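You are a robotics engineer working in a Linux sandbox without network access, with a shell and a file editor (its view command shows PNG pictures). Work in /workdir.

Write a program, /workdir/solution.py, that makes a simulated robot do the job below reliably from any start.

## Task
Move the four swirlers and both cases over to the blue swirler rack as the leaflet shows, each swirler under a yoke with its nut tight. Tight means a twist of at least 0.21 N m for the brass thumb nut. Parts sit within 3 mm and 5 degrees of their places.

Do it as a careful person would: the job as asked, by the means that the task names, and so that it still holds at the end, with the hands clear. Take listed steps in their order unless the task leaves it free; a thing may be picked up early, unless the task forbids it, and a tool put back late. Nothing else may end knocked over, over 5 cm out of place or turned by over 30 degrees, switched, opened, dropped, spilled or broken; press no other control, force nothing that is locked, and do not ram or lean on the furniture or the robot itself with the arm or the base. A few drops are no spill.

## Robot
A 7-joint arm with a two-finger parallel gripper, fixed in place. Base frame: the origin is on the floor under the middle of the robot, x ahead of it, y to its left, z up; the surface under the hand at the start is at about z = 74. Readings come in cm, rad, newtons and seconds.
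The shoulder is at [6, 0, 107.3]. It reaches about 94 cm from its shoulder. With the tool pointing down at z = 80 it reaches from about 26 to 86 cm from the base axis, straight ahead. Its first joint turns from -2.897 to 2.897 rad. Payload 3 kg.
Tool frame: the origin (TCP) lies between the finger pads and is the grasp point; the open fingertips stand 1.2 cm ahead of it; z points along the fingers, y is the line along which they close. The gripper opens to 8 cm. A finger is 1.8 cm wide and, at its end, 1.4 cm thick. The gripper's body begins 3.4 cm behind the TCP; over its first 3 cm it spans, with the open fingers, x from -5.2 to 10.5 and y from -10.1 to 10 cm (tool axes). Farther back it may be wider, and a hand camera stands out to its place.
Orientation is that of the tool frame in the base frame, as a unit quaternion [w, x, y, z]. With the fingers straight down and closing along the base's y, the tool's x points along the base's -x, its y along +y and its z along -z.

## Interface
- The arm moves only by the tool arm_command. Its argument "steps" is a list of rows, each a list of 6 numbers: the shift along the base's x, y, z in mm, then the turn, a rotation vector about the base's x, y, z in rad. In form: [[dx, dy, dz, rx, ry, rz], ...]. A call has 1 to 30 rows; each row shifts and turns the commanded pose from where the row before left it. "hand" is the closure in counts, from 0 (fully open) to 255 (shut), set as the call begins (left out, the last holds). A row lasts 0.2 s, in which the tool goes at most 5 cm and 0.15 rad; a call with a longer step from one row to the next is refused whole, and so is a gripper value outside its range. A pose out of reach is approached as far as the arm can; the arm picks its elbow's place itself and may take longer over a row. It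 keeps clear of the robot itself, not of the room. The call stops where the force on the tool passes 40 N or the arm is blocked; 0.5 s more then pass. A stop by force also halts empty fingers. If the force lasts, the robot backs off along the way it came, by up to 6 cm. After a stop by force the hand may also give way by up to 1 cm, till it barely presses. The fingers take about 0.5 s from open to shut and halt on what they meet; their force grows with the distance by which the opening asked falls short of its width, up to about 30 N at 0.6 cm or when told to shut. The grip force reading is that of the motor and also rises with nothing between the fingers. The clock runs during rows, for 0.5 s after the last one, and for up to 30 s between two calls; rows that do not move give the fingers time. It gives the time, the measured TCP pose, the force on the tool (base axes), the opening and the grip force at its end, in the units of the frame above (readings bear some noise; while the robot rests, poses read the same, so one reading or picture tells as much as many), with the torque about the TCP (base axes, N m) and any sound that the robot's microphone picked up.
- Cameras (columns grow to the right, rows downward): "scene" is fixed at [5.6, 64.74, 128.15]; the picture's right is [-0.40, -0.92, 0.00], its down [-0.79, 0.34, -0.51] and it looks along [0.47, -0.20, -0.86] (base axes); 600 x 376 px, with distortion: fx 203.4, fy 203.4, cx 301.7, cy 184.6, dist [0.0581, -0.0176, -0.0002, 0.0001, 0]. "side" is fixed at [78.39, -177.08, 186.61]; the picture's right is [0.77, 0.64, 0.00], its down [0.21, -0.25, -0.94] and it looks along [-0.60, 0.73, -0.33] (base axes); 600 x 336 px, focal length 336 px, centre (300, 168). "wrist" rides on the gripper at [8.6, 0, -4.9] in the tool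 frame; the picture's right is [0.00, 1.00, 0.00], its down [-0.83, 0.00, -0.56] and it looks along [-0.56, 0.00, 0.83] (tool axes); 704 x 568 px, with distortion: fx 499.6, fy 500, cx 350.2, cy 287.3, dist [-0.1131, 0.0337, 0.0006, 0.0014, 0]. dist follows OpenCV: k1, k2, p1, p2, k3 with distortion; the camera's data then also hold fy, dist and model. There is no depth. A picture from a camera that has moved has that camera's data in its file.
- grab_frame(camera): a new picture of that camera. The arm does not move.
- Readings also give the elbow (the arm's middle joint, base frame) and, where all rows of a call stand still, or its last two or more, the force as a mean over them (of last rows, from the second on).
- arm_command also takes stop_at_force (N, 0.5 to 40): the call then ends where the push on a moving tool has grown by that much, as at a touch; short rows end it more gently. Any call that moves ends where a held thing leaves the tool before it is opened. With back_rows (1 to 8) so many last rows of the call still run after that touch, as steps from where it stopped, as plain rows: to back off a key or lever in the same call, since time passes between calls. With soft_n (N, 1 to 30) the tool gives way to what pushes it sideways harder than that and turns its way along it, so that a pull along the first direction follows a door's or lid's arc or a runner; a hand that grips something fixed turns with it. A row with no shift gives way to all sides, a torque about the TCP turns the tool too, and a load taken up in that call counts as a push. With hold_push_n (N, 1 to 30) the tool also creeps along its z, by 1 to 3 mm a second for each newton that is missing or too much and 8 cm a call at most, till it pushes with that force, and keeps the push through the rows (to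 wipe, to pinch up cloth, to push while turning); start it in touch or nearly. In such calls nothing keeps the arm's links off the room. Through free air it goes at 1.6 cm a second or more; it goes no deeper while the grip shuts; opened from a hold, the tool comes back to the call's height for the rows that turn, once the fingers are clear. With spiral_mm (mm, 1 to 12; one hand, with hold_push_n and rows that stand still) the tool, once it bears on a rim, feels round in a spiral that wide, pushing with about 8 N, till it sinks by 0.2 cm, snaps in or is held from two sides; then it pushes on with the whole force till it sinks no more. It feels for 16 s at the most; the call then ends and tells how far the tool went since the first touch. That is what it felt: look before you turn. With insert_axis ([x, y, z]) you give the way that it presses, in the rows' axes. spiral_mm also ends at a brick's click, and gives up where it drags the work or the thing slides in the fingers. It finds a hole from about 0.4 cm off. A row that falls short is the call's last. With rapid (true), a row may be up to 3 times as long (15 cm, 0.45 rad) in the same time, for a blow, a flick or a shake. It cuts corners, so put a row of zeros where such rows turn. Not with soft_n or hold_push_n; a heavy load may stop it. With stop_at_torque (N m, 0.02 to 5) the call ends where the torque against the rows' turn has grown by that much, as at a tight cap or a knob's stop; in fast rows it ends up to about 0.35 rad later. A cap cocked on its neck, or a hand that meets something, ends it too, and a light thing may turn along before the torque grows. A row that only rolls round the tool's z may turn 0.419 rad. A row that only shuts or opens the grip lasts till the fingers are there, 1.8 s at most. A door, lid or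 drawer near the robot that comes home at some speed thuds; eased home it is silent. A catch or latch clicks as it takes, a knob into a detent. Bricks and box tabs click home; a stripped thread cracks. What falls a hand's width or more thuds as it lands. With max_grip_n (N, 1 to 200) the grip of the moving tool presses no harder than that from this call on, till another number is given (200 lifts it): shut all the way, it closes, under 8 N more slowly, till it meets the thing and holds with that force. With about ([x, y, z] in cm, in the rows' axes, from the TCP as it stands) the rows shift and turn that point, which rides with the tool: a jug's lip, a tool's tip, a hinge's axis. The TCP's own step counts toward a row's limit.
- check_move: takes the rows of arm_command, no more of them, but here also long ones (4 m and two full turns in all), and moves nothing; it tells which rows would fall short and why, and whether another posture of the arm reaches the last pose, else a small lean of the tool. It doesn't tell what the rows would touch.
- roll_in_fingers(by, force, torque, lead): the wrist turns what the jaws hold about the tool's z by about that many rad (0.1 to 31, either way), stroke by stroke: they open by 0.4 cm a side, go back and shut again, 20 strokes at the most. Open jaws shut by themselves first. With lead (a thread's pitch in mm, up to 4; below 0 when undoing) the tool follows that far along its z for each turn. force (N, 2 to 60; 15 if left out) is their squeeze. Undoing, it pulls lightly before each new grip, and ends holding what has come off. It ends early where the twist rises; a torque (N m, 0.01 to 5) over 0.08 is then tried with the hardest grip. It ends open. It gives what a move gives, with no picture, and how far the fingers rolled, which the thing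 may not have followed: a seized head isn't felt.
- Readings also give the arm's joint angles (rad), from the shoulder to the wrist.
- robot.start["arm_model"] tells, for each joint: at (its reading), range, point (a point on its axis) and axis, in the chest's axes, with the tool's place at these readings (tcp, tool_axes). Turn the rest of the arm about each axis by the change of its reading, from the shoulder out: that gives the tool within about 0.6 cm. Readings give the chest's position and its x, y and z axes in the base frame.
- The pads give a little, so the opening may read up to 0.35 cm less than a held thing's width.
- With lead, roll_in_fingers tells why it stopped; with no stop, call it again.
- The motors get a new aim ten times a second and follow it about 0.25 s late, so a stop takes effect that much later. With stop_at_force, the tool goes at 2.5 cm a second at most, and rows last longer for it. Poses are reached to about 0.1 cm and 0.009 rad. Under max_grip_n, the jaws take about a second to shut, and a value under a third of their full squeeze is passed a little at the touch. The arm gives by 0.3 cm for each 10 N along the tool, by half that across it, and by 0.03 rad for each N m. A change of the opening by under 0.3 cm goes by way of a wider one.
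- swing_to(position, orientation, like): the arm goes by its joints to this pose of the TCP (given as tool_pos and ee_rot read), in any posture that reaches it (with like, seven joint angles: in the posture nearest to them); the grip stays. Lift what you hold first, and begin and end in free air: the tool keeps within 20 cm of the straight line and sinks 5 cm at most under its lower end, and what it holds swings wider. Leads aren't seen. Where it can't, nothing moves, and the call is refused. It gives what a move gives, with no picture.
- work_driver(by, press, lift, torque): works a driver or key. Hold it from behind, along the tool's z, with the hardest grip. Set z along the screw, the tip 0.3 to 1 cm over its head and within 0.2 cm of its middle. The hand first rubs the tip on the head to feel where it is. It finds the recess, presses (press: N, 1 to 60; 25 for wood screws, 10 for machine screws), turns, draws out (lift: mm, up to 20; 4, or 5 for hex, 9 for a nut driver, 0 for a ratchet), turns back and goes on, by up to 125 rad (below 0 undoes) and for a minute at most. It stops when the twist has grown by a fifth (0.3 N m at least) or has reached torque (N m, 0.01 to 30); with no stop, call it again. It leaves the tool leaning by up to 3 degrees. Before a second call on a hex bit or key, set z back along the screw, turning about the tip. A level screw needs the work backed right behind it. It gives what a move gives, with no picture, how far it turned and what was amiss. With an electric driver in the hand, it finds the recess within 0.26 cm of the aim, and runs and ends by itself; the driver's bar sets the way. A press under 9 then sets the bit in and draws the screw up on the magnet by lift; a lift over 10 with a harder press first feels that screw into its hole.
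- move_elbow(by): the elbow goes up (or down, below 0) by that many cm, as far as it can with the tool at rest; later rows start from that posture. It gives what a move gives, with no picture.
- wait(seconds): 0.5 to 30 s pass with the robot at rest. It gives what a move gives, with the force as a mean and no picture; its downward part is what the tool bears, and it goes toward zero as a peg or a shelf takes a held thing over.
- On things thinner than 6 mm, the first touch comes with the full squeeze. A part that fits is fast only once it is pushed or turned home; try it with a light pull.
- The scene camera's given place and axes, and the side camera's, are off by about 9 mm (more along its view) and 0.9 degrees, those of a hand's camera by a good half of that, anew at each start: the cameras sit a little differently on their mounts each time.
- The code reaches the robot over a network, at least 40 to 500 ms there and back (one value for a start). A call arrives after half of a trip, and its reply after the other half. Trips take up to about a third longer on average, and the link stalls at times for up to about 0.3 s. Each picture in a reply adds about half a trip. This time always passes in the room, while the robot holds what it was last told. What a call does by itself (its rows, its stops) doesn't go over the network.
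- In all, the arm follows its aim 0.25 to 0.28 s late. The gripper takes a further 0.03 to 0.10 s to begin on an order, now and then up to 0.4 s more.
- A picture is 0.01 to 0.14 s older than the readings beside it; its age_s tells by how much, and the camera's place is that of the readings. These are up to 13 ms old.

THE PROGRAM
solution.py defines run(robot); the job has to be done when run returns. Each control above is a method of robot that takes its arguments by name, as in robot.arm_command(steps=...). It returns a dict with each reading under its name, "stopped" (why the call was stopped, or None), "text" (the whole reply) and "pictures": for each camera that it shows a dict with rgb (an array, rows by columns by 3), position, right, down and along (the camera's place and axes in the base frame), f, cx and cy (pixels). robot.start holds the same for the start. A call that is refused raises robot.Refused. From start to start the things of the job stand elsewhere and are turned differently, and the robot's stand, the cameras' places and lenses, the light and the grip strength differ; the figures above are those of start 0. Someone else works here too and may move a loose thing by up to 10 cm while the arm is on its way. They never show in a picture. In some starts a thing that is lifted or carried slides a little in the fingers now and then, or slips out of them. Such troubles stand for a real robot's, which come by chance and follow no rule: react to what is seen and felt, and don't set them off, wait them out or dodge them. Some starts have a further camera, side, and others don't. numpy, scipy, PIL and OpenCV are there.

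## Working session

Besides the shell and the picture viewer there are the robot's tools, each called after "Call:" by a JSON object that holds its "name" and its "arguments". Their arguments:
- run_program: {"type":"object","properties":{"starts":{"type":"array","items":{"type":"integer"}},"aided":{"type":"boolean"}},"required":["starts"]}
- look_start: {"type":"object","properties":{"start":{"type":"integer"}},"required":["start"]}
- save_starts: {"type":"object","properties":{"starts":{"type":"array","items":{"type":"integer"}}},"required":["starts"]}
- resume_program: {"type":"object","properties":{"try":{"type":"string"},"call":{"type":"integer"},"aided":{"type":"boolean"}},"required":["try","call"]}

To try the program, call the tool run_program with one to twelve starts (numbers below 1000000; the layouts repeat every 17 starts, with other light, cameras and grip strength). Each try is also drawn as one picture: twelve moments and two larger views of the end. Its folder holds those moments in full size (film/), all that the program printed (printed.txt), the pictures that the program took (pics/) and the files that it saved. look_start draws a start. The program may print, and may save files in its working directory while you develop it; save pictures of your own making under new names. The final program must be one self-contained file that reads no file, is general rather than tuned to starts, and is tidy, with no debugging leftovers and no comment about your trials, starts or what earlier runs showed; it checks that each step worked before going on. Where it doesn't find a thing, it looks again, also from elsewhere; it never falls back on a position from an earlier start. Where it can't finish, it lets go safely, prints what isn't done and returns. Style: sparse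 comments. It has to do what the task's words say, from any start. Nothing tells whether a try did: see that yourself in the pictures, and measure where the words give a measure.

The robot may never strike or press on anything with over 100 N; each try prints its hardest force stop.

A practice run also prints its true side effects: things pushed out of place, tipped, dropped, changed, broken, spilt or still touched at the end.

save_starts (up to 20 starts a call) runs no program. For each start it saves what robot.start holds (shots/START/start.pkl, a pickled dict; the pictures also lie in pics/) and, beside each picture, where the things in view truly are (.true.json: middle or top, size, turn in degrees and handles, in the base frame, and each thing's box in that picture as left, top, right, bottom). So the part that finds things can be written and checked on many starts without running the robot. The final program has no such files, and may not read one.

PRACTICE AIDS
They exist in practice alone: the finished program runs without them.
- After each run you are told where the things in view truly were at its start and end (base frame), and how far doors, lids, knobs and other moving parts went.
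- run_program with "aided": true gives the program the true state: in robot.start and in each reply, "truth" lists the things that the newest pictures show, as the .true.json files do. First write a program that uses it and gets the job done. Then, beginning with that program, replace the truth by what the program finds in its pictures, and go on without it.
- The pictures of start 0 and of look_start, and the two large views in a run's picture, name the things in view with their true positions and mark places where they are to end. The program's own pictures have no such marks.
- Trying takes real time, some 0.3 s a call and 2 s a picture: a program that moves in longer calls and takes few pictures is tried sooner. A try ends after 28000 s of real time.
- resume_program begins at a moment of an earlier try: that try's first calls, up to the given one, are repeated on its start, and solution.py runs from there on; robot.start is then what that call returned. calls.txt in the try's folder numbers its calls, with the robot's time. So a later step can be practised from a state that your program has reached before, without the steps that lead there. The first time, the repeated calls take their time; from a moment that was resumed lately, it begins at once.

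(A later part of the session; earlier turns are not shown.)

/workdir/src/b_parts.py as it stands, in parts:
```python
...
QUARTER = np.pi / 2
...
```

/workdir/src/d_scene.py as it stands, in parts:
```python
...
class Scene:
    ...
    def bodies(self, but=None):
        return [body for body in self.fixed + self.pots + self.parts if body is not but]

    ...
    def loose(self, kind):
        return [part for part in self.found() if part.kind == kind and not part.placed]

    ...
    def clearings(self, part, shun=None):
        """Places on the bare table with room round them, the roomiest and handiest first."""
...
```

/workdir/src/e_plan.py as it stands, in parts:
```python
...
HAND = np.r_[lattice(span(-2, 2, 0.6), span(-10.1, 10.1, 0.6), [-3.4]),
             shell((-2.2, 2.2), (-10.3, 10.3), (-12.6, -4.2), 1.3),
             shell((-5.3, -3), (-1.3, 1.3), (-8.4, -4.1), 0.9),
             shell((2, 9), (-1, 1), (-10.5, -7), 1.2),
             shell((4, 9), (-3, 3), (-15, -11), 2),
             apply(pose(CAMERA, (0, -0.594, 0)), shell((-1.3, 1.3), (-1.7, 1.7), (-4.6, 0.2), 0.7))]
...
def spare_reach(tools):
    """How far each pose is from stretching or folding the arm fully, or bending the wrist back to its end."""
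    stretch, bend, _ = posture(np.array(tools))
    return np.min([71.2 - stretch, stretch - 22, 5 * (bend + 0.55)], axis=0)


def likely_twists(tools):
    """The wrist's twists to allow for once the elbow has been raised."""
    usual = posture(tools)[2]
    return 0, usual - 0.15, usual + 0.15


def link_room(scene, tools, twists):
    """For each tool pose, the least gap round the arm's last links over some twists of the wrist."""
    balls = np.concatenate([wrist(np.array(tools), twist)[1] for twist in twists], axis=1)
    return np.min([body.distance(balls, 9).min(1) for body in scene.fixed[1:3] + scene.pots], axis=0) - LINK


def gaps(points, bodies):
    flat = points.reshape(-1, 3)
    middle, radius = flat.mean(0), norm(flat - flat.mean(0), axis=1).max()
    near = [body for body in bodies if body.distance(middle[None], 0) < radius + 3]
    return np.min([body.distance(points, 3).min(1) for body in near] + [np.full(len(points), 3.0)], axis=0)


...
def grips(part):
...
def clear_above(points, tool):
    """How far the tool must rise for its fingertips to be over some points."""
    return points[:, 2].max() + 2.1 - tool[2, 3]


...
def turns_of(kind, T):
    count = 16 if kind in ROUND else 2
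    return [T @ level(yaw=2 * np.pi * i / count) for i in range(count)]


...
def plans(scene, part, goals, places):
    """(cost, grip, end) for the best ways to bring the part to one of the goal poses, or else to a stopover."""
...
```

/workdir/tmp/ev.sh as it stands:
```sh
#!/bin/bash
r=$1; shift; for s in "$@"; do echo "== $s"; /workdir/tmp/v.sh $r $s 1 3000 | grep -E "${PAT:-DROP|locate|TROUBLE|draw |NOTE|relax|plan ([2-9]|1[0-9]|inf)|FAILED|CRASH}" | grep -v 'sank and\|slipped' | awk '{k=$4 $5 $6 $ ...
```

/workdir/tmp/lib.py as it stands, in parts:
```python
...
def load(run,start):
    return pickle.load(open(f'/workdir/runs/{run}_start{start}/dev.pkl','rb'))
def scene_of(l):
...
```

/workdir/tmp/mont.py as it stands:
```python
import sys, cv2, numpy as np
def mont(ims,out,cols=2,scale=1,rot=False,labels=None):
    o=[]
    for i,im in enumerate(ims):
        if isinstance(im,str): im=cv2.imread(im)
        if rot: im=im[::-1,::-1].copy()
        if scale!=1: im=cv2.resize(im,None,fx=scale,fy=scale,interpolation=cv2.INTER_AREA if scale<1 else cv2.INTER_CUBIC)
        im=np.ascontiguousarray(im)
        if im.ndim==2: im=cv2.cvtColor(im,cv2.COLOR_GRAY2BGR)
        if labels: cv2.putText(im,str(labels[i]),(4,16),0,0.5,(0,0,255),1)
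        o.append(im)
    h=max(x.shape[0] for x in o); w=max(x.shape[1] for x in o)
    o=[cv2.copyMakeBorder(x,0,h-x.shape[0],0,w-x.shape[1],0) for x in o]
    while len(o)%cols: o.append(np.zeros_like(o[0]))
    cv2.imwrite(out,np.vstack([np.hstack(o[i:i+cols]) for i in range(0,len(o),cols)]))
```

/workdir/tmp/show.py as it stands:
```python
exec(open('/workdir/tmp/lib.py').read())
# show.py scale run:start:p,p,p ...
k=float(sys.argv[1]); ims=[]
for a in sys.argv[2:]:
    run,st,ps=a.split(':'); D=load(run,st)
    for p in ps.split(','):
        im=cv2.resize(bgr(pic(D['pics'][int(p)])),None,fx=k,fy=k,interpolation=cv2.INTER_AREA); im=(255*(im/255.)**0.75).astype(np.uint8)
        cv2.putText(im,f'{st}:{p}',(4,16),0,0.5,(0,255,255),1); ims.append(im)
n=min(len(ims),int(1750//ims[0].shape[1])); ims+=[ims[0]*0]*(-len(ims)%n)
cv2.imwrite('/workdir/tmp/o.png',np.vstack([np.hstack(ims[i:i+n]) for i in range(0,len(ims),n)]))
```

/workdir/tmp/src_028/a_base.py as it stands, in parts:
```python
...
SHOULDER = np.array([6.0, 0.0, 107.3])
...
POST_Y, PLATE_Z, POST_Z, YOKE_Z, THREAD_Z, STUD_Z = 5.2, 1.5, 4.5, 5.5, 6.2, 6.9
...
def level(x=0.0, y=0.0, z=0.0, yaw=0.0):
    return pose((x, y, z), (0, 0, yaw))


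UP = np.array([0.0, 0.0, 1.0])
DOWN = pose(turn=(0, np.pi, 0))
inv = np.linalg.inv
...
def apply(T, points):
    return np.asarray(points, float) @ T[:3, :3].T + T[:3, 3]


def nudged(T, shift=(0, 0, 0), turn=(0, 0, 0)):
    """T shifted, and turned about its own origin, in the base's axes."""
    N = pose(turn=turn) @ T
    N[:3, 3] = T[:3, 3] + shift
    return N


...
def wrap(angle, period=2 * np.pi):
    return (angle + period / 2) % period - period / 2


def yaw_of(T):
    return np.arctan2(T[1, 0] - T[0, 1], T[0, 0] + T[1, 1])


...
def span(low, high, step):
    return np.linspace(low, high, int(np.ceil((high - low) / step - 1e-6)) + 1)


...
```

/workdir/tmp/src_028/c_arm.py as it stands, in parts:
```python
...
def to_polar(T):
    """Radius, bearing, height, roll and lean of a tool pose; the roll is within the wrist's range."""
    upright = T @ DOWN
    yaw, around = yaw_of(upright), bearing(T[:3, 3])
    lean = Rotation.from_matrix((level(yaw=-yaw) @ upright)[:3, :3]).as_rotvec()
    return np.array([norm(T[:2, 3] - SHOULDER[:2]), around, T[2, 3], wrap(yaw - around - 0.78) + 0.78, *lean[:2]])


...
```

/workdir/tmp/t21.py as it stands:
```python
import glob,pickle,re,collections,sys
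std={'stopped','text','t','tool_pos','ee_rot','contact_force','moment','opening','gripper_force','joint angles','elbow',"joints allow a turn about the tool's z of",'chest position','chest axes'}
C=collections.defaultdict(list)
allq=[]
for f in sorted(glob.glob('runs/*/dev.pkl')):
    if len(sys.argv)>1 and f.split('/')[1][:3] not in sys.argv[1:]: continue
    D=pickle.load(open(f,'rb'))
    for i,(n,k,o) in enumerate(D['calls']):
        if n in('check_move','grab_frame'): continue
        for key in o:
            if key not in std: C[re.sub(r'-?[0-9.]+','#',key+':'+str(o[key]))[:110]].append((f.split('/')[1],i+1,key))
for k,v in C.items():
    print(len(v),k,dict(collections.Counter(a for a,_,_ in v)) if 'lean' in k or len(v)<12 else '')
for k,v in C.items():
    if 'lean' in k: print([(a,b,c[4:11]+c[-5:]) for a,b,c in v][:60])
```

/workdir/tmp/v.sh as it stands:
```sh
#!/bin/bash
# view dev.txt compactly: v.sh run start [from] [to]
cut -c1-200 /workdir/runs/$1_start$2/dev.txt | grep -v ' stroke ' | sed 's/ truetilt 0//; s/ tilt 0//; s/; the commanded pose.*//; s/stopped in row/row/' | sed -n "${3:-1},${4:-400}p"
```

Call:
{"name": "run_program", "arguments": {"starts": [215,75,101,102,103,104,105,106,107,108,109,110], "aided": true}}

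```text
start 215: the program ran to its end; ended at 1134 s after 698 calls; force stops 0; side effects: none; picture: runs/030_start215/film.png
truly, at the start (base frame, cm): small swirler middle [4.7, 57.2, 77.1], turned -147.0 degrees; neck yoke middle [-6.7, 58.8, 74.5], turned 40.0 degrees; small swirler middle [-5.8, 71.0, 77.1], turned -95.0 degrees; neck yoke middle [12.4, 45.0, 74.5], turned -163.0 degrees; small swirler middle [9.9, 79.7, 77.1], turned 126.0 degrees; neck yoke middle [23.2, 35.5, 74.5], turned 44.0 degrees; small swirler middle [6.6, 66.2, 77.1], turned 28.0 degrees; neck yoke middle [35.2, 26.5, 74.5], turned 41.0 degrees; pin case middle [49.4, 21.6, 75.9], turned 93.0 degrees; target case middle [58.5, 34.4, 75.9], turned -47.0 degrees; brass thumb nut middle [34.3, 16.1, 74.8], turned 103.0 degrees; brass thumb nut middle [42.9, 29.7, 74.8], turned -145.0 degrees; brass thumb nut middle [63.2, 50.3, 74.8], turned 61.0 degrees; brass thumb nut middle [45.2, 15.5, 74.8], turned -35.0 degrees; leaflet middle [42.3, 63.3, 91.3], turned -45.0 degrees; blue swirler rack middle [28.3, 49.2, 77.4], turned -45.0 degrees
truly, at the end (base frame, cm): small swirler middle [35.5, 42.1, 78.6], turned 158.0 degrees; neck yoke middle [26.0, 51.8, 79.0], turned -44.0 degrees; small swirler middle [26.0, 51.8, 78.6], turned -117.0 degrees; neck yoke middle [30.7, 46.9, 79.0], turned 135.0 degrees; small swirler middle [21.2, 56.5, 78.6], turned 102.0 degrees; neck yoke middle [21.1, 56.5, 79.0], turned -45.0 degrees; small swirler middle [30.8, 46.9, 78.6], turned 6.0 degrees; neck yoke middle [35.5, 42.1, 79.0], turned -45.0 degrees; pin case middle [16.3, 61.5, 77.4], turned 135.0 degrees; target case middle [40.5, 37.2, 77.4], turned -45.0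 degrees; brass thumb nut middle [39.3, 45.8, 80.3], turned 96.0 degrees; brass thumb nut middle [29.7, 55.4, 80.3], turned -92.0 degrees; brass thumb nut middle [24.9, 60.2, 80.3], turned 83.0 degrees; brass thumb nut middle [34.5, 50.6, 80.3], turned -26.0 degrees; blue swirler rack middle [28.4, 49.3, 77.4], turned -45.0 degrees; leaflet middle [42.3, 63.3, 91.3], turned -45.0 degrees
All parts are in their places and the nuts are tight.

start 75: the program ran to its end; ended at 1154 s after 680 calls; force stops 0; side effects: none; picture: runs/030_start75/film.png
truly, at the start (base frame, cm): small swirler middle [33.2, 82.0, 77.1], turned 0.0 degrees; neck yoke middle [14.1, 64.0, 74.5], turned -149.0 degrees; small swirler middle [33.5, 68.9, 77.1], turned -158.0 degrees; neck yoke middle [30.9, 46.4, 74.5], turned 46.0 degrees; small swirler middle [22.3, 53.3, 77.1], turned 46.0 degrees; neck yoke middle [42.8, 35.6, 74.5], turned 67.0 degrees; small swirler middle [22.4, 67.0, 77.1], turned -29.0 degrees; neck yoke middle [51.7, 26.4, 74.5], turned 136.0 degrees; pin case middle [83.0, 25.7, 75.9], turned 131.0 degrees; target case middle [65.6, 25.0, 75.9], turned -148.0 degrees; brass thumb nut middle [56.3, 20.6, 74.8], turned 111.0 degrees; brass thumb nut middle [76.0, 29.8, 74.8], turned 164.0 degrees; brass thumb nut middle [72.6, 21.3, 74.8], turned -95.0 degrees; blue swirler rack middle [49.5, 49.2, 77.4], turned -45.0 degrees
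truly, at the end (base frame, cm): small swirler middle [42.1, 56.5, 78.6], turned -22.0 degrees; neck yoke middle [42.1, 56.5, 79.0], turned 135.0 degrees; small swirler middle [46.9, 51.8, 78.6], turned 180.0 degrees; neck yoke middle [51.7, 46.9, 79.0], turned -45.0 degrees; small swirler middle [56.5, 42.1, 78.6], turned 2.0 degrees; neck yoke middle [56.6, 42.1, 79.0], turned 136.0 degrees; small swirler middle [51.7, 46.9, 78.6], turned -51.0 degrees; neck yoke middle [46.9, 51.8, 79.0], turned 135.0 degrees; pin case middle [37.2, 61.5, 77.4], turned 136.0 degrees; target case middle [61.5, 37.2, 77.4], turned 135.0 degrees; brass thumb nut middle [45.8, 60.2, 80.3], turned -127.0 degrees; brass thumb nut middle [60.3, 45.8, 80.3], turned 121.0 degrees; brass thumb nut middle [50.6, 55.4, 80.3], turned -165.0 degrees; brass thumb nut middle [55.5, 50.6, 80.3], turned -86.0 degrees; blue swirler rack middle [49.4, 49.3, 77.4], turned -45.0 degrees
All parts are in their places and the nuts are tight.

start 101: the program ran to its end; ended at 982 s after 645 calls; force stops 0; side effects: none; picture: runs/030_start101/film.png
truly, at the start (base frame, cm): small swirler middle [41.7, 36.4, 77.1], turned -114.0 degrees; neck yoke middle [74.4, 48.2, 74.5], turned 147.0 degrees; small swirler middle [47.1, 44.5, 77.1], turned -137.0 degrees; neck yoke middle [42.1, 15.8, 74.5], turned -2.0 degrees; small swirler middle [55.1, 38.2, 77.1], turned -81.0 degrees; neck yoke middle [41.6, 1.8, 74.5], turned 2.0 degrees; small swirler middle [38.1, 45.8, 77.1], turned 107.0 degrees; neck yoke middle [41.1, -16.0, 74.5], turned -2.0 degrees; pin case middle [51.4, -28.2, 75.9], turned 157.0 degrees; target case middle [60.0, -25.4, 75.9], turned -76.0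 degrees; brass thumb nut middle [53.2, -17.6, 74.8], turned 71.0 degrees; brass thumb nut middle [63.8, -16.7, 74.8], turned -8.0 degrees; brass thumb nut middle [71.6, -21.2, 74.8], turned 156.0 degrees; brass thumb nut middle [35.5, -5.0, 74.8], turned 84.0 degrees
truly, at the end (base frame, cm): small swirler middle [54.8, -0.2, 78.6], turned -157.0 degrees; neck yoke middle [54.7, 6.6, 79.0], turned 90.0 degrees; small swirler middle [54.8, 13.4, 78.6], turned -159.0 degrees; neck yoke middle [54.8, 13.4, 79.0], turned -90.0 degrees; small swirler middle [54.8, 20.2, 78.6], turned -103.0 degrees; neck yoke middle [54.8, 20.2, 79.0], turned -90.0 degrees; small swirler middle [54.8, 6.6, 78.6], turned 63.0 degrees; neck yoke middle [54.8, -0.3, 79.0], turned 90.0 degrees; pin case middle [54.9, 27.1, 77.4], turned -90.0 degrees; target case middle [54.8, -7.3, 77.4], turned -90.0 degrees; brass thumb nut middle [60.0, 6.5, 80.3], turned 103.0 degrees; brass thumb nut middle [60.0, 13.3, 80.3], turned -59.0 degrees; brass thumb nut middle [60.0, 20.1, 80.3], turned 95.0 degrees; brass thumb nut middle [60.0, -0.3, 80.3], turned 68.0 degrees; leaflet middle [74.7, 9.8, 91.3], turned -90.0 degrees; blue swirler rack middle [54.8, 9.9, 77.4], turned -90.0 degrees
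All parts are in their places and the nuts are tight.

start 102: the program ran to its end; ended at 256 s after 138 calls; force stops 0; side effects: none; picture: runs/030_start102/film.png
truly, at the start (base frame, cm): small swirler middle [15.0, 66.4, 77.1], turned -44.0 degrees; neck yoke middle [2.0, 63.6, 74.5], turned 23.0 degrees; small swirler middle [-2.4, 55.1, 77.1], turned -164.0 degrees; neck yoke middle [24.7, 32.9, 74.5], turned 45.0 degrees; small swirler middle [24.3, 74.1, 77.1], turned 8.0 degrees; neck yoke middle [33.2, 24.0, 74.5], turned 143.0 degrees; small swirler middle [8.7, 53.0, 77.1], turned 69.0 degrees; neck yoke middle [39.5, 18.0, 74.5], turned 120.0 degrees; pin case middle [56.4, 11.8, 75.9], turned -146.0 degrees; target case middle [62.3, 27.6, 75.9], turned -54.0 degrees; brass thumb nut middle [74.0, 40.1, 74.8], turned 40.0 degrees; brass thumb nut middle [47.2, 15.6, 74.8], turned -101.0 degrees; brass thumb nut middle [55.2, 22.1, 74.8], turned -78.0 degrees; brass thumb nut middle [45.5, 9.7, 74.8], turned 103.0 degrees; blue swirler rack middle [35.4, 42.1, 77.4], turned -45.0 degrees; leaflet middle [49.4, 56.2, 91.3], turned -45.0 degrees
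truly, at the end (base frame, cm): small swirler middle [32.9, 44.6, 78.6], turned -67.0 degrees; neck yoke middle [2.0, 63.6, 74.5], turned 23.0 degrees; small swirler middle [37.8, 39.7, 78.6], turned 151.0 degrees; neck yoke middle [24.7, 32.9, 74.5], turned 45.0 degrees; small swirler middle [32.1, 77.0, 77.1], turned -1.0 degrees; neck yoke middle [33.2, 24.0, 74.5], turned 143.0 degrees; small swirler middle [42.5, 35.0, 78.6], turned 28.0 degrees; neck yoke middle [39.5, 18.0, 74.5], turned 120.0 degrees; pin case middle [56.4, 11.8, 75.9], turned -146.0 degrees; target case middle [62.3, 27.6, 75.9], turned -54.0 degrees; brass thumb nut middle [74.0, 40.1, 74.8], turned 40.0 degrees; brass thumb nut middle [47.2, 15.6, 74.8], turned -101.0 degrees; brass thumb nut middle [55.2, 22.1, 74.8], turned -78.0 degrees; brass thumb nut middle [45.5, 9.7, 74.8], turned 103.0 degrees; blue swirler rack middle [35.4, 42.1, 77.4], turned -45.0 degrees; leaflet middle [49.4, 56.2, 91.3], turned -45.0 degrees
Stopped: the swirler is out of the hand's reach. Not done: swirler 4, yoke 1, yoke 2, yoke 3, yoke 4, nut 1, nut 2, nut 3, nut 4, case 1, case 2, the last check.

start 103: the program ran to its end; ended at 1092 s after 707 calls; force stops 0; side effects: none; picture: runs/030_start103/film.png
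truly, at the start (base frame, cm): small swirler middle [48.4, 42.7, 77.1], turned 78.0 degrees; neck yoke middle [39.5, 32.1, 74.5], turned 155.0 degrees; small swirler middle [59.8, 36.4, 77.1], turned -132.0 degrees; neck yoke middle [43.1, 16.9, 74.5], turned 9.0 degrees; small swirler middle [71.1, 41.9, 77.1], turned -163.0 degrees; neck yoke middle [43.6, 2.0, 74.5], turned 10.0 degrees; small swirler middle [39.1, 47.0, 77.1], turned -66.0 degrees; neck yoke middle [45.8, -23.8, 74.5], turned -32.0 degrees; pin case middle [69.8, -18.6, 75.9], turned 44.0 degrees; target case middle [67.2, -29.4, 75.9], turned 136.0 degrees; brass thumb nut middle [35.8, 5.4, 74.8], turned -110.0 degrees; brass thumb nut middle [57.7, -17.0, 74.8], turned 151.0 degrees; brass thumb nut middle [39.8, -9.2, 74.8], turned -82.0 degrees; brass thumb nut middle [36.2, -20.3, 74.8], turned -136.0 degrees; grey t-shirt middle [43.1, -50.7, 75.1], its own corners (two of the hem, then the upper outer ends) [[44.7, -69.5, 74.2], [69.5, -59.1, 74.2], [57.6, -36.7, 74.1], [21.6, -59.1, 74.1]], the middle of its top edge [28.4, -35.8, 74.9], 45% lying open; blue swirler rack middle [54.8, 9.8, 77.4], turned -90.0 degrees
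truly, at the end (base frame, cm): small swirler middle [54.7, 6.7, 78.6], turned 34.0 degrees; neck yoke middle [54.8, 6.7, 79.0], turned 91.0 degrees; small swirler middle [54.7, 13.5, 78.6], turned -130.0 degrees; neck yoke middle [54.7, 13.5, 79.0], turned -89.0 degrees; small swirler middle [54.6, 20.3, 78.6], turned 175.0 degrees; neck yoke middle [54.6, 20.3, 79.0], turned 90.0 degrees; small swirler middle [54.8, -0.1, 78.6], turned -110.0 degrees; neck yoke middle [54.7, -0.1, 79.0], turned -90.0 degrees; pin case middle [54.6, 27.3, 77.4], turned 91.0 degrees; target case middle [54.8, -7.0, 77.4], turned 91.0 degrees; brass thumb nut middle [60.0, 0.0, 80.3], turned -125.0 degrees; brass thumb nut middle [59.8, 20.4, 80.3], turned -178.0 degrees; brass thumb nut middle [59.9, 6.8, 80.3], turned -68.0 degrees; brass thumb nut middle [59.9, 13.6, 80.3], turned -105.0 degrees; leaflet middle [74.7, 9.8, 91.3], turned -90.0 degrees; blue swirler rack middle [54.7, 10.1, 77.4], turned -90.0 degrees
All parts are in their places and the nuts are tight.

start 104: the program ran to its end; ended at 988 s after 667 calls; force stops 0; side effects: none; picture: runs/030_start104/film.png
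truly, at the start (base frame, cm): small swirler middle [22.7, 56.8, 77.1], turned -157.0 degrees; neck yoke middle [26.6, 31.3, 74.5], turned -151.0 degrees; small swirler middle [13.1, 63.3, 77.1], turned 77.0 degrees; neck yoke middle [32.8, 37.1, 74.5], turned -133.0 degrees; small swirler middle [33.9, 63.2, 77.1], turned 73.0 degrees; neck yoke middle [38.7, 25.7, 74.5], turned -22.0 degrees; small swirler middle [29.3, 70.2, 77.1], turned 170.0 degrees; neck yoke middle [52.7, 13.5, 74.5], turned 46.0 degrees; pin case middle [68.7, 11.1, 75.9], turned -86.0 degrees; target case middle [79.7, 30.1, 75.9], turned -108.0 degrees; brass thumb nut middle [69.4, 26.1, 74.8], turned -46.0 degrees; brass thumb nut middle [63.6, 3.6, 74.8], turned 154.0 degrees; brass thumb nut middle [45.1, 13.3, 74.8], turned 135.0 degrees; brass thumb nut middle [60.3, -2.0, 74.8], turned 1.0 degrees; blue swirler rack middle [46.0, 38.6, 77.4], turned -45.0 degrees; leaflet middle [60.0, 52.7, 91.3], turned -45.0 degrees
truly, at the end (base frame, cm): small swirler middle [48.2, 36.3, 78.6], turned 174.0 degrees; neck yoke middle [53.0, 31.5, 79.0], turned 135.0 degrees; small swirler middle [53.0, 31.5, 78.6], turned 34.0 degrees; neck yoke middle [38.5, 45.8, 79.0], turned -45.0 degrees; small swirler middle [43.4, 41.1, 78.6], turned 73.0 degrees; neck yoke middle [48.2, 36.4, 79.0], turned -45.0 degrees; small swirler middle [38.5, 45.9, 78.6], turned 147.0 degrees; neck yoke middle [43.3, 41.1, 79.0], turned 135.0 degrees; pin case middle [33.6, 50.8, 77.4], turned -44.0 degrees; target case middle [58.0, 26.5, 77.4], turned 135.0 degrees; brass thumb nut middle [42.2, 49.6, 80.3], turned -59.0 degrees; brass thumb nut middle [47.1, 44.8, 80.3], turned 159.0 degrees; brass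 thumb nut middle [56.7, 35.2, 80.3], turned 143.0 degrees; brass thumb nut middle [51.9, 40.0, 80.3], turned 30.0 degrees; blue swirler rack middle [45.8, 38.7, 77.4], turned -45.0 degrees; leaflet middle [60.0, 52.7, 91.3], turned -45.0 degrees
All parts are in their places and the nuts are tight.

start 105: the program ran to its end; ended at 1044 s after 674 calls; force stops 0; side effects: none; picture: runs/030_start105/film.png
truly, at the start (base frame, cm): small swirler middle [12.0, 64.2, 77.1], turned -50.0 degrees; neck yoke middle [9.6, 56.0, 74.5], turned 33.0 degrees; small swirler middle [18.9, 72.6, 77.1], turned 91.0 degrees; neck yoke middle [19.9, 44.2, 74.5], turned 98.0 degrees; small swirler middle [23.9, 80.7, 77.1], turned 62.0 degrees; neck yoke middle [29.1, 33.7, 74.5], turned 62.0 degrees; small swirler middle [9.1, 74.9, 77.1], turned 9.0 degrees; neck yoke middle [43.0, 22.9, 74.5], turned 43.0 degrees; pin case middle [48.8, 25.9, 75.9], turned -130.0 degrees; target case middle [68.2, 37.4, 75.9], turned -91.0 degrees; brass thumb nut middle [56.6, 18.5, 74.8], turned 68.0 degrees; brass thumb nut middle [52.3, 31.5, 74.8], turned 12.0 degrees; brass thumb nut middle [36.4, 21.3, 74.8], turned -179.0 degrees; brass thumb nut middle [71.6, 45.8, 74.8], turned 44.0 degrees; grey t-shirt middle [69.9, -1.8, 75.1], its own corners (two of the hem, then the upper outer ends) [[84.2, -14.0, 74.2], [94.5, 10.8, 74.2], [70.2, 18.3, 74.1], [60.6, -23.0, 74.1]], the middle of its top edge [48.9, -1.7, 74.9], 45% lying open
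truly, at the end (base frame, cm): small swirler middle [42.5, 42.2, 78.6], turned -95.0 degrees; neck yoke middle [32.9, 51.7, 79.0], turned -45.0 degrees; small swirler middle [37.7, 46.9, 78.6], turned 92.0 degrees; neck yoke middle [37.7, 46.9, 79.0], turned 135.0 degrees; small swirler middle [28.0, 56.5, 78.6], turned 86.0 degrees; neck yoke middle [42.5, 42.2, 79.0], turned 136.0 degrees; small swirler middle [32.8, 51.7, 78.6], turned -12.0 degrees; neck yoke middle [28.0, 56.5, 79.0], turned -45.0 degrees; pin case middle [22.9, 61.3, 77.4], turned -45.0 degrees; target case middle [47.4, 37.1, 77.4], turned -45.0 degrees; brass thumb nut middle [41.3, 50.6, 80.3], turned 98.0 degrees; brass thumb nut middle [36.4, 55.4, 80.3], turned 13.0 degrees; brass thumb nut middle [46.1, 45.8, 80.3], turned -171.0 degrees; brass thumb nut middle [31.6, 60.2, 80.3], turned 21.0 degrees; blue swirler rack middle [35.2, 49.3, 77.4], turned -45.0 degrees; leaflet middle [49.4, 63.3, 91.3], turned -45.0 degrees
All parts are in their places and the nuts are tight.

start 106: the program ran to its end; ended at 1140 s after 714 calls; force stops 0; side effects: none; picture: runs/030_start106/film.png
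truly, at the start (base frame, cm): small swirler middle [27.8, 86.0, 77.1], turned 95.0 degrees; neck yoke middle [13.4, 52.3, 74.5], turned 23.0 degrees; small swirler middle [2.6, 60.2, 77.1], turned -19.0 degrees; neck yoke middle [25.4, 42.8, 74.5], turned 52.0 degrees; small swirler middle [30.8, 73.6, 77.1], turned 69.0 degrees; neck yoke middle [35.4, 31.1, 74.5], turned 44.0 degrees; small swirler middle [18.6, 65.5, 77.1], turned 86.0 degrees; neck yoke middle [47.4, 22.1, 74.5], turned 39.0 degrees; pin case middle [67.3, 38.2, 75.9], turned 145.0 degrees; target case middle [75.2, 31.2, 75.9], turned -51.0 degrees; brass thumb nut middle [40.7, 20.8, 74.8], turned 127.0 degrees; brass thumb nut middle [53.2, 9.8, 74.8], turned 118.0 degrees; brass thumb nut middle [61.8, 30.0, 74.8], turned -159.0 degrees; brass thumb nut middle [56.4, 15.1, 74.8], turned 19.0 degrees
truly, at the end (base frame, cm): small swirler middle [31.5, 53.0, 78.6], turned 28.0 degrees; neck yoke middle [41.1, 43.3, 79.0], turned -45.0 degrees; small swirler middle [45.9, 38.5, 78.6], turned -64.0 degrees; neck yoke middle [36.4, 48.2, 79.0], turned -45.0 degrees; small swirler middle [36.3, 48.2, 78.6], turned 114.0 degrees; neck yoke middle [31.6, 53.0, 79.0], turned -45.0 degrees; small swirler middle [41.1, 43.3, 78.6], turned 55.0 degrees; neck yoke middle [45.8, 38.5, 79.0], turned 135.0 degrees; pin case middle [26.6, 57.9, 77.4], turned 135.0 degrees; target case middle [50.8, 33.5, 77.4], turned -44.0 degrees; brass thumb nut middle [49.6, 42.2, 80.3], turned 136.0 degrees; brass thumb nut middle [44.8, 47.0, 80.3], turned 148.0 degrees; brass thumb nut middle [35.2, 56.6, 80.3], turned -151.0 degrees; brass thumb nut middle [40.0, 51.8, 80.3], turned 50.0 degrees; blue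 swirler rack middle [38.7, 45.7, 77.4], turned -45.0 degrees; leaflet middle [52.9, 59.7, 91.3], turned -45.0 degrees
All parts are in their places and the nuts are tight.

start 107: the program ran to its end; ended at 1054 s after 644 calls; force stops 0; side effects: none; picture: runs/030_start107/film.png
truly, at the start (base frame, cm): small swirler middle [19.5, 78.2, 77.1], turned -107.0 degrees; neck yoke middle [0.1, 58.0, 74.5], turned -164.0 degrees; small swirler middle [5.1, 70.4, 77.1], turned -14.0 degrees; neck yoke middle [21.1, 39.1, 74.5], turned 52.0 degrees; small swirler middle [9.9, 63.8, 77.1], turned -115.0 degrees; neck yoke middle [28.6, 27.2, 74.5], turned 88.0 degrees; small swirler middle [15.2, 69.4, 77.1], turned -139.0 degrees; neck yoke middle [37.8, 16.7, 74.5], turned -132.0 degrees; pin case middle [51.0, 19.7, 75.9], turned -41.0 degrees; target case middle [54.3, 29.8, 75.9], turned -56.0 degrees; brass thumb nut middle [69.6, 26.5, 74.8], turned -55.0 degrees; brass thumb nut middle [58.5, 17.7, 74.8], turned -126.0 degrees; brass thumb nut middle [65.7, 41.1, 74.8], turned -108.0 degrees; brass thumb nut middle [39.6, 22.3, 74.8], turned 131.0 degrees; blue swirler rack middle [31.8, 45.7, 77.4], turned -45.0 degrees; leaflet middle [45.9, 59.7, 91.3], turned -45.0 degrees
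truly, at the end (base frame, cm): small swirler middle [24.4, 53.0, 78.6], turned -152.0 degrees; neck yoke middle [29.2, 48.2, 79.0], turned 135.0 degrees; small swirler middle [29.2, 48.2, 78.6], turned -34.0 degrees; neck yoke middle [24.4, 53.0, 79.0], turned -44.0 degrees; small swirler middle [38.8, 38.6, 78.6], turned -160.0 degrees; neck yoke middle [38.7, 38.6, 79.0], turned 135.0 degrees; small swirler middle [34.0, 43.5, 78.6], turned -138.0 degrees; neck yoke middle [34.0, 43.5, 79.0], turned -45.0 degrees; pin case middle [19.4, 57.9, 77.4], turned -45.0 degrees; target case middle [43.7, 33.6, 77.4], turned -45.0 degrees; brass thumb nut middle [32.8, 51.9, 80.3], turned -23.0 degrees; brass thumb nut middle [37.7, 47.1, 80.3], turned -111.0 degrees; brass thumb nut middle [28.0, 56.7, 80.3], turned 123.0 degrees; brass thumb nut middle [42.5, 42.3, 80.3], turned 118.0 degrees; blue swirler rack middle [31.6, 45.8, 77.4], turned -45.0 degrees; leaflet middle [45.9, 59.7, 91.3], turned -45.0 degrees
All parts are in their places and the nuts are tight.

start 108: the program ran to its end; ended at 1182 s after 651 calls; force stops 0; side effects: none; picture: runs/030_start108/film.png
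truly, at the start (base frame, cm): small swirler middle [27.9, 41.0, 77.1], turned 63.0 degrees; neck yoke middle [9.0, 53.9, 74.5], turned -91.0 degrees; small swirler middle [17.3, 60.0, 77.1], turned 149.0 degrees; neck yoke middle [23.2, 34.4, 74.5], turned -137.0 degrees; small swirler middle [25.4, 63.1, 77.1], turned -5.0 degrees; neck yoke middle [37.6, 31.4, 74.5], turned 44.0 degrees; small swirler middle [27.1, 82.0, 77.1], turned 115.0 degrees; neck yoke middle [50.7, 11.5, 74.5], turned 52.0 degrees; pin case middle [62.3, 16.2, 75.9], turned -45.0 degrees; target case middle [81.7, 29.8, 75.9], turned 40.0 degrees; brass thumb nut middle [57.0, 20.3, 74.8], turned 21.0 degrees; brass thumb nut middle [66.5, 12.0, 74.8], turned -113.0 degrees; brass thumb nut middle [67.1, 24.8, 74.8], turned -122.0 degrees; brass thumb nut middle [40.2, 20.0, 74.8], turned -169.0 degrees; blue swirler rack middle [42.4, 42.1, 77.4], turned -45.0 degrees; leaflet middle [56.5, 56.2, 91.3], turned -45.0 degrees
truly, at the end (base frame, cm): small swirler middle [49.5, 35.0, 78.6], turned 41.0 degrees; neck yoke middle [39.9, 44.7, 79.0], turned -45.0 degrees; small swirler middle [44.7, 39.9, 78.6], turned 127.0 degrees; neck yoke middle [49.5, 35.0, 79.0], turned 135.0 degrees; small swirler middle [39.9, 44.7, 78.6], turned -27.0 degrees; neck yoke middle [35.1, 49.5, 79.0], turned 135.0 degrees; small swirler middle [35.1, 49.5, 78.6], turned 92.0 degrees; neck yoke middle [44.8, 39.9, 79.0], turned 135.0 degrees; pin case middle [30.1, 54.5, 77.4], turned -45.0 degrees; target case middle [54.4, 30.1, 77.4], turned 134.0 degrees; brass thumb nut middle [48.4, 43.5, 80.3], turned 77.0 degrees; brass thumb nut middle [43.6, 48.4, 80.3], turned -35.0 degrees; brass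 thumb nut middle [38.8, 53.2, 80.3], turned -114.0 degrees; brass thumb nut middle [53.2, 38.7, 80.3], turned 176.0 degrees; blue swirler rack middle [42.3, 42.3, 77.4], turned -45.0 degrees; leaflet middle [56.5, 56.2, 91.3], turned -45.0 degrees
All parts are in their places and the nuts are tight.

start 109: the program ran to its end; ended at 1049 s after 660 calls; force stops 0; side effects: none; picture: runs/030_start109/film.png
truly, at the start (base frame, cm): small swirler middle [33.2, 82.0, 77.1], turned 0.0 degrees; neck yoke middle [14.1, 64.0, 74.5], turned -149.0 degrees; small swirler middle [33.5, 68.9, 77.1], turned -158.0 degrees; neck yoke middle [30.9, 46.4, 74.5], turned 46.0 degrees; small swirler middle [22.3, 53.3, 77.1], turned 46.0 degrees; neck yoke middle [42.8, 35.6, 74.5], turned 67.0 degrees; small swirler middle [22.4, 67.0, 77.1], turned -29.0 degrees; neck yoke middle [51.7, 26.4, 74.5], turned 136.0 degrees; pin case middle [83.0, 25.7, 75.9], turned 131.0 degrees; target case middle [65.6, 25.0, 75.9], turned -148.0 degrees; brass thumb nut middle [81.9, 42.0, 74.8], turned -132.0 degrees; brass thumb nut middle [56.3, 20.6, 74.8], turned 111.0 degrees; brass thumb nut middle [76.0, 29.8, 74.8], turned 164.0 degrees; brass thumb nut middle [72.6, 21.3, 74.8], turned -95.0 degrees
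truly, at the end (base frame, cm): small swirler middle [42.4, 56.6, 78.6], turned -23.0 degrees; neck yoke middle [42.4, 56.6, 79.0], turned 135.0 degrees; small swirler middle [47.2, 51.7, 78.6], turned 179.0 degrees; neck yoke middle [51.9, 46.9, 79.0], turned 135.0 degrees; small swirler middle [56.8, 42.1, 78.6], turned 0.0 degrees; neck yoke middle [56.8, 42.0, 79.0], turned 135.0 degrees; small swirler middle [52.0, 46.9, 78.6], turned -52.0 degrees; neck yoke middle [47.3, 51.7, 79.0], turned 134.0 degrees; pin case middle [37.4, 61.5, 77.4], turned 135.0 degrees; target case middle [61.7, 37.2, 77.4], turned 135.0 degrees; brass thumb nut middle [46.1, 60.2, 80.3], turned -129.0 degrees; brass thumb nut middle [60.5, 45.7, 80.3], turned 119.0 degrees; brass thumb nut middle [50.9, 55.4, 80.3], turned -165.0 degrees; brass thumb nut middle [55.7, 50.6, 80.3], turned -64.0 degrees; blue swirler rack middle [49.6, 49.3, 77.4], turned -45.0 degrees
All parts are in their places and the nuts are tight.

start 110: the program ran to its end; ended at 1040 s after 666 calls; force stops 0; side effects: none; picture: runs/030_start110/film.png
truly, at the start (base frame, cm): small swirler middle [19.0, 70.8, 77.1], turned -81.0 degrees; neck yoke middle [10.1, 45.8, 74.5], turned -136.0 degrees; small swirler middle [8.1, 75.4, 77.1], turned -7.0 degrees; neck yoke middle [17.3, 49.2, 74.5], turned 60.0 degrees; small swirler middle [5.3, 65.0, 77.1], turned -159.0 degrees; neck yoke middle [28.8, 37.4, 74.5], turned -115.0 degrees; small swirler middle [24.8, 82.5, 77.1], turned -106.0 degrees; neck yoke middle [39.7, 24.3, 74.5], turned 36.0 degrees; pin case middle [57.2, 21.0, 75.9], turned -32.0 degrees; target case middle [64.5, 31.8, 75.9], turned -65.0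 degrees; brass thumb nut middle [71.3, 40.3, 74.8], turned 163.0 degrees; brass thumb nut middle [56.7, 33.7, 74.8], turned 143.0 degrees; brass thumb nut middle [47.8, 25.7, 74.8], turned -10.0 degrees; brass thumb nut middle [50.0, 12.8, 74.8], turned 101.0 degrees; blue swirler rack middle [35.4, 49.2, 77.4], turned -45.0 degrees; grey t-shirt middle [69.9, -1.8, 75.1], its own corners (two of the hem, then the upper outer ends) [[84.2, -14.0, 74.2], [94.5, 10.8, 74.2], [70.2, 18.3, 74.1], [60.6, -23.0, 74.1]], the middle of its top edge [48.9, -1.7, 74.9], 45% lying open
truly, at the end (base frame, cm): small swirler middle [37.8, 47.0, 78.6], turned -103.0 degrees; neck yoke middle [37.7, 47.0, 79.0], turned 135.0 degrees; small swirler middle [33.0, 51.8, 78.6], turned -28.0 degrees; neck yoke middle [32.9, 51.8, 79.0], turned 135.0 degrees; small swirler middle [42.6, 42.2, 78.6], turned 159.0 degrees; neck yoke middle [28.2, 56.6, 79.0], turned 135.0 degrees; small swirler middle [28.2, 56.6, 78.6], turned -81.0 degrees; neck yoke middle [42.6, 42.2, 79.0], turned 135.0 degrees; pin case middle [23.2, 61.6, 77.4], turned -45.0 degrees; target case middle [47.5, 37.2, 77.4], turned -45.0 degrees; brass thumb nut middle [31.9, 60.3, 80.3], turned 125.0 degrees; brass thumb nut middle [36.7, 55.4, 80.3], turned -116.0 degrees; brass thumb nut middle [41.5, 50.6, 80.3], turned 18.0 degrees; brass thumb nut middle [46.3, 45.8, 80.3], turned 109.0 degrees; blue swirler rack middle [35.4, 49.4, 77.4], turned -45.0 degrees; leaflet middle [49.4, 63.3, 91.3], turned -45.0 degrees
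All parts are in their places and the nuts are tight.
```

```bash
cd /workdir; PAT='GONE|locate|TROUBLE|draw |NOTE|plan ([3-9]|1[0-9]|inf)|CRASH' N=14 tmp/ev.sh 030 215 75 101 102 103 104 105 106 107 108 109 110 | grep -v 'held thing'; tail -12 runs/030_start102/dev.txt | cut -c1-170; python3 tmp/t21.py 030
```

```text
== 215
70s c50 p17 locate 3 0.8 | swirler [-10.2 0.0 4.59]
784s c512 p76 plan inf None None | nut [23.9 25.4 0.80]
784s c513 p76 draw 1.3 [75.8 0.6 76.6 -0.1 0.0 -0.40] [0.7 -1.8 0.00]
841s c532 p79 draw 0.1 [75.2 0.6 76.9 -0.2 0.0 -0.30] [-1.5 -3.7 0.00]
== 75
489s c300 p58 spot 1.0 0.8 0.0 GONE target case | nut [36.0 -3.3 0.80]
489s c300 p58 TROUBLE the nut or a part beside it is not where it was
499s c309 p61 locate 3 0.3 | target case [23.9 -15.3 3.03] tilt 56
507s c312 p62 locate 4 0.1 | target case [22.5 -14.8 3.83] tilt 43
849s c506 p74 plan inf None None | nut [28.1 17.8 0.80]
849s c507 p74 draw 1.3 [82.9 0.4 76.6 2.1 -0.0 0.30] [1.5 -3.7 0.00]
881s c519 p77 draw 0.5 [83.3 0.4 77.1 2.3 -0.0 0.40] [-0.7 -1.8 0.00]
== 101
== 102
154s c100 p28 TROUBLE the swirler or a part beside it is not where it was
165s c109 p31 locate 3 0.3 | swirler [-25.6 20.9 1.85] tilt 89
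165s c109 p31 plan inf None None | swirler [-26.9 22.3 3.08]
165s c109 p31 TROUBLE the swirler is out of the hand's reach
== 103
267s c184 p47 locate 3 0.8 | yoke [-5.9 -12.3 0.50]
312s c211 p53 plan 5.9 [37.2 0.1 75.8 -1.5 0.0 -0.30] 2 | yoke [7.8 -11.1 0.50]
312s c212 p53 draw 0.0 [36.9 0.2 76.2 0.0 -0.0 -0.00] [-4.0 0.0 0.00]
1044s c674 p96 locate 3 0.8 | pin case [27.4 9.3 1.88]
== 104
42s c33 p12 TROUBLE the swirler or a part beside it is not where it was
51s c42 p15 locate 3 0.8 | swirler [-36.4 2.2 3.08]
246s c191 p50 plan 3.5 [46.8 1.0 75.6 1.3 -0.0 0.30] 2 | yoke [-8.2 -10.3 0.50]
246s c192 p50 draw 0.1 [44.1 0.8 76.2 -0.2 -0.0 -0.00] [-2.8 -2.8 0.00]
== 105
594s c400 p65 TROUBLE the nut or a part beside it is not where it was
602s c409 p68 locate 3 0.9 | nut [24.2 8.0 0.80]
760s c507 p74 plan 3.3 [79.8 0.6 75.8 -0.1 0.0 -0.30] 2.8 | nut [28.3 23.0 0.80]
760s c508 p74 draw 0.0 [78.6 0.5 77.0 -0.4 0.0 -0.20] [-0.0 -4.0 0.00]
== 106
78s c55 p17 TROUBLE the swirler or a part beside it is not where it was
87s c64 p20 locate 3 0.8 | swirler [-32.7 -4.3 3.08]
210s c149 p41 locate 3 0.3 | yoke [11.6 -23.0 2.09] tilt 109
220s c152 p42 locate 4 0.8 | yoke [18.2 -12.1 1.01] tilt 16 truetilt 16
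872s c551 p86 locate 3 0.9 | nut [24.8 -1.2 0.80]
1065s c671 p97 plan 3.8 [72.2 0.5 77.5 1.9 -0.0 -0.50] 7 | pin case [25.4 14.9 1.88]
1065s c672 p97 draw 0.1 [67.7 0.5 79.0 -1.1 -0.0 -0.00] [2.8 -2.8 0.00]
== 107
== 108
300s c177 p46 plan inf None None | yoke [4.2 -10.9 0.50]
300s c178 p46 draw 0.0 [43.3 0.8 76.2 0.2 -0.0 -0.00] [-2.8 -2.8 0.00]
== 109
762s c486 p69 plan inf None None | nut [28.0 17.6 0.80]
762s c487 p69 draw 0.6 [82.9 0.4 76.7 2.1 -0.0 0.30] [1.5 -3.7 0.00]
790s c499 p72 draw 0.3 [83.2 0.4 77.1 2.3 0.0 0.50] [-0.7 -1.8 0.00]
== 110
275s c180 p47 locate 3 0.8 | yoke [-11.1 -12.7 0.50]
151s c97 p27 spot 1.00 0.91 0.04 | swirler [-30.45 14.77 3.08] tilt 0 err [0.01 -0.03 -0.01] truetilt 0
154s c100 p28 spot 1.00 0.00 0.00 | swirler [-30.45 14.77 3.08] tilt 0 err [-7.79 -2.93 -0.01] truetilt 0
154s c100 p28 TROUBLE the swirler or a part beside it is not where it was
165s c109 p31 locate 3 0.33 | swirler [-25.60 20.97 1.85] tilt 89 err [0.01 -2.00 -1.24] truetilt 0
165s c109 p31 plan inf None None | swirler [-26.93 22.38 3.08] tilt 0
165s c109 p31 TROUBLE the swirler is out of the hand's reach
193s c118 p34 plan inf None None | swirler [-26.93 22.38 3.08] tilt 0
193s c118 p34 TROUBLE the swirler is out of the hand's reach
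216s c127 p37 plan inf None None | swirler [-26.93 22.38 3.08] tilt 0
216s c127 p37 TROUBLE the swirler is out of the hand's reach
239s c136 p40 plan inf None None | swirler [-26.93 22.38 3.08] tilt 0
239s c136 p40 TROUBLE the swirler is out of the hand's reach
498 mean force:[#, #, #] 
168 stopped in row #:the force on the tool changed by as much as was asked; the commanded pose now lies on the row 
22 the tool went since the first touch:[#, #, #] 
16 stopped in row #:it sank and bears again, or is held from two sides; the commanded pose is now the measured on 
88 stopped in row #:the torque grew by the amount asked; the commanded pose is now the measured one 
6 stopped in row #:the held thing left the tool; the commanded pose is now the measured one {'030_start103': 2, '030_start106': 2, '030_start110': 1, '030_start215': 1}
5 out of reach, approached as far as the arm can:row # {'030_start105': 1, '030_start215': 4}
```

```bash
cd /workdir && python3 tmp/show.py 0.6 030:102:27,28,29,30,31 030:75:58,59,62 && cat > tmp/t33.py <<'E'
exec(open('/workdir/tmp/lib.py').read())
import time
D=load('030','102'); sc=scene_of(D['pics'][34]); p=sc.loose('swirler')[0]
print(apply(inv(sc.rack.T),p.middle), (inv(sc.rack.T)@sc.leaflet.T)[:3,3], apply(inv(sc.rack.T),SHOULDER))
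out=[]
for g in grips(p):
    tool=p.T@g.tool; tools=[nudged(tool,z*UP) for z in span(0,clear_above(p.points,tool),2)]
    tl=np.array(tools); hand=HAND@tl[:,:3,:3].transpose(0,2,1)+tl[:,None,:3,3]
    out.append((gaps(hand,sc.bodies(p)).min(),link_room(sc,tl,likely_twists(tl)).min(),spare_reach(tools).min(),g.cost,*to_polar(tool)[3:],wrap(yaw_of(tool@DOWN)-yaw_of(sc.rack.T)-QUARTER)))
out=np.array(out); print(len(out)); print(out[np.argsort(-out[:,:3].min(1))][:12])
print(plans(sc,p,turns_of('swirler',sc.rack.T@level(-10.2,0,PLATE_Z)),sc.clearings(p))[:3])
E
export OMP_NUM_THREADS=1 OPENBLAS_NUM_THREADS=1; python3 tmp/t33.py
```

```text
[-26.934  22.381   3.085] [ 0.13 10.33  4.1 ] [  9.062 -50.479  33.291]
2280
[[-0.021  3.762  0.712  1.35   1.896  0.     0.9    2.357]
 [-0.021  3.762  0.712  1.35  -1.246 -0.    -0.9   -0.784]
 [ 0.188  5.815 -0.096  1.7    1.93   0.08   0.898  2.391]
 [ 0.188  5.815 -0.096  1.7   -1.212 -0.08  -0.898 -0.75 ]
 [-0.083  4.92  -0.096  1.55   1.926  0.078  0.799  2.387]
 [-0.083  4.92  -0.096  1.55  -1.216 -0.078 -0.799 -0.755]
 [-0.177  0.701 -0.027  0.5   -0.193 -0.07  -0.1    0.267]
 [-0.183  0.071  2.619  1.     3.483  0.141  0.199 -2.341]
 [-0.194  4.1    1.485  1.7   -1.28   0.08  -0.898 -0.818]
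 [-0.194  4.1    1.485  1.7    1.862 -0.08   0.898  2.324]
 [ 0.079 -0.261  0.252  0.15  -0.196  0.    -0.1    0.263]
 [-0.299  5.093  0.807  1.2    1.896  0.     0.8    2.357]]
[]
```

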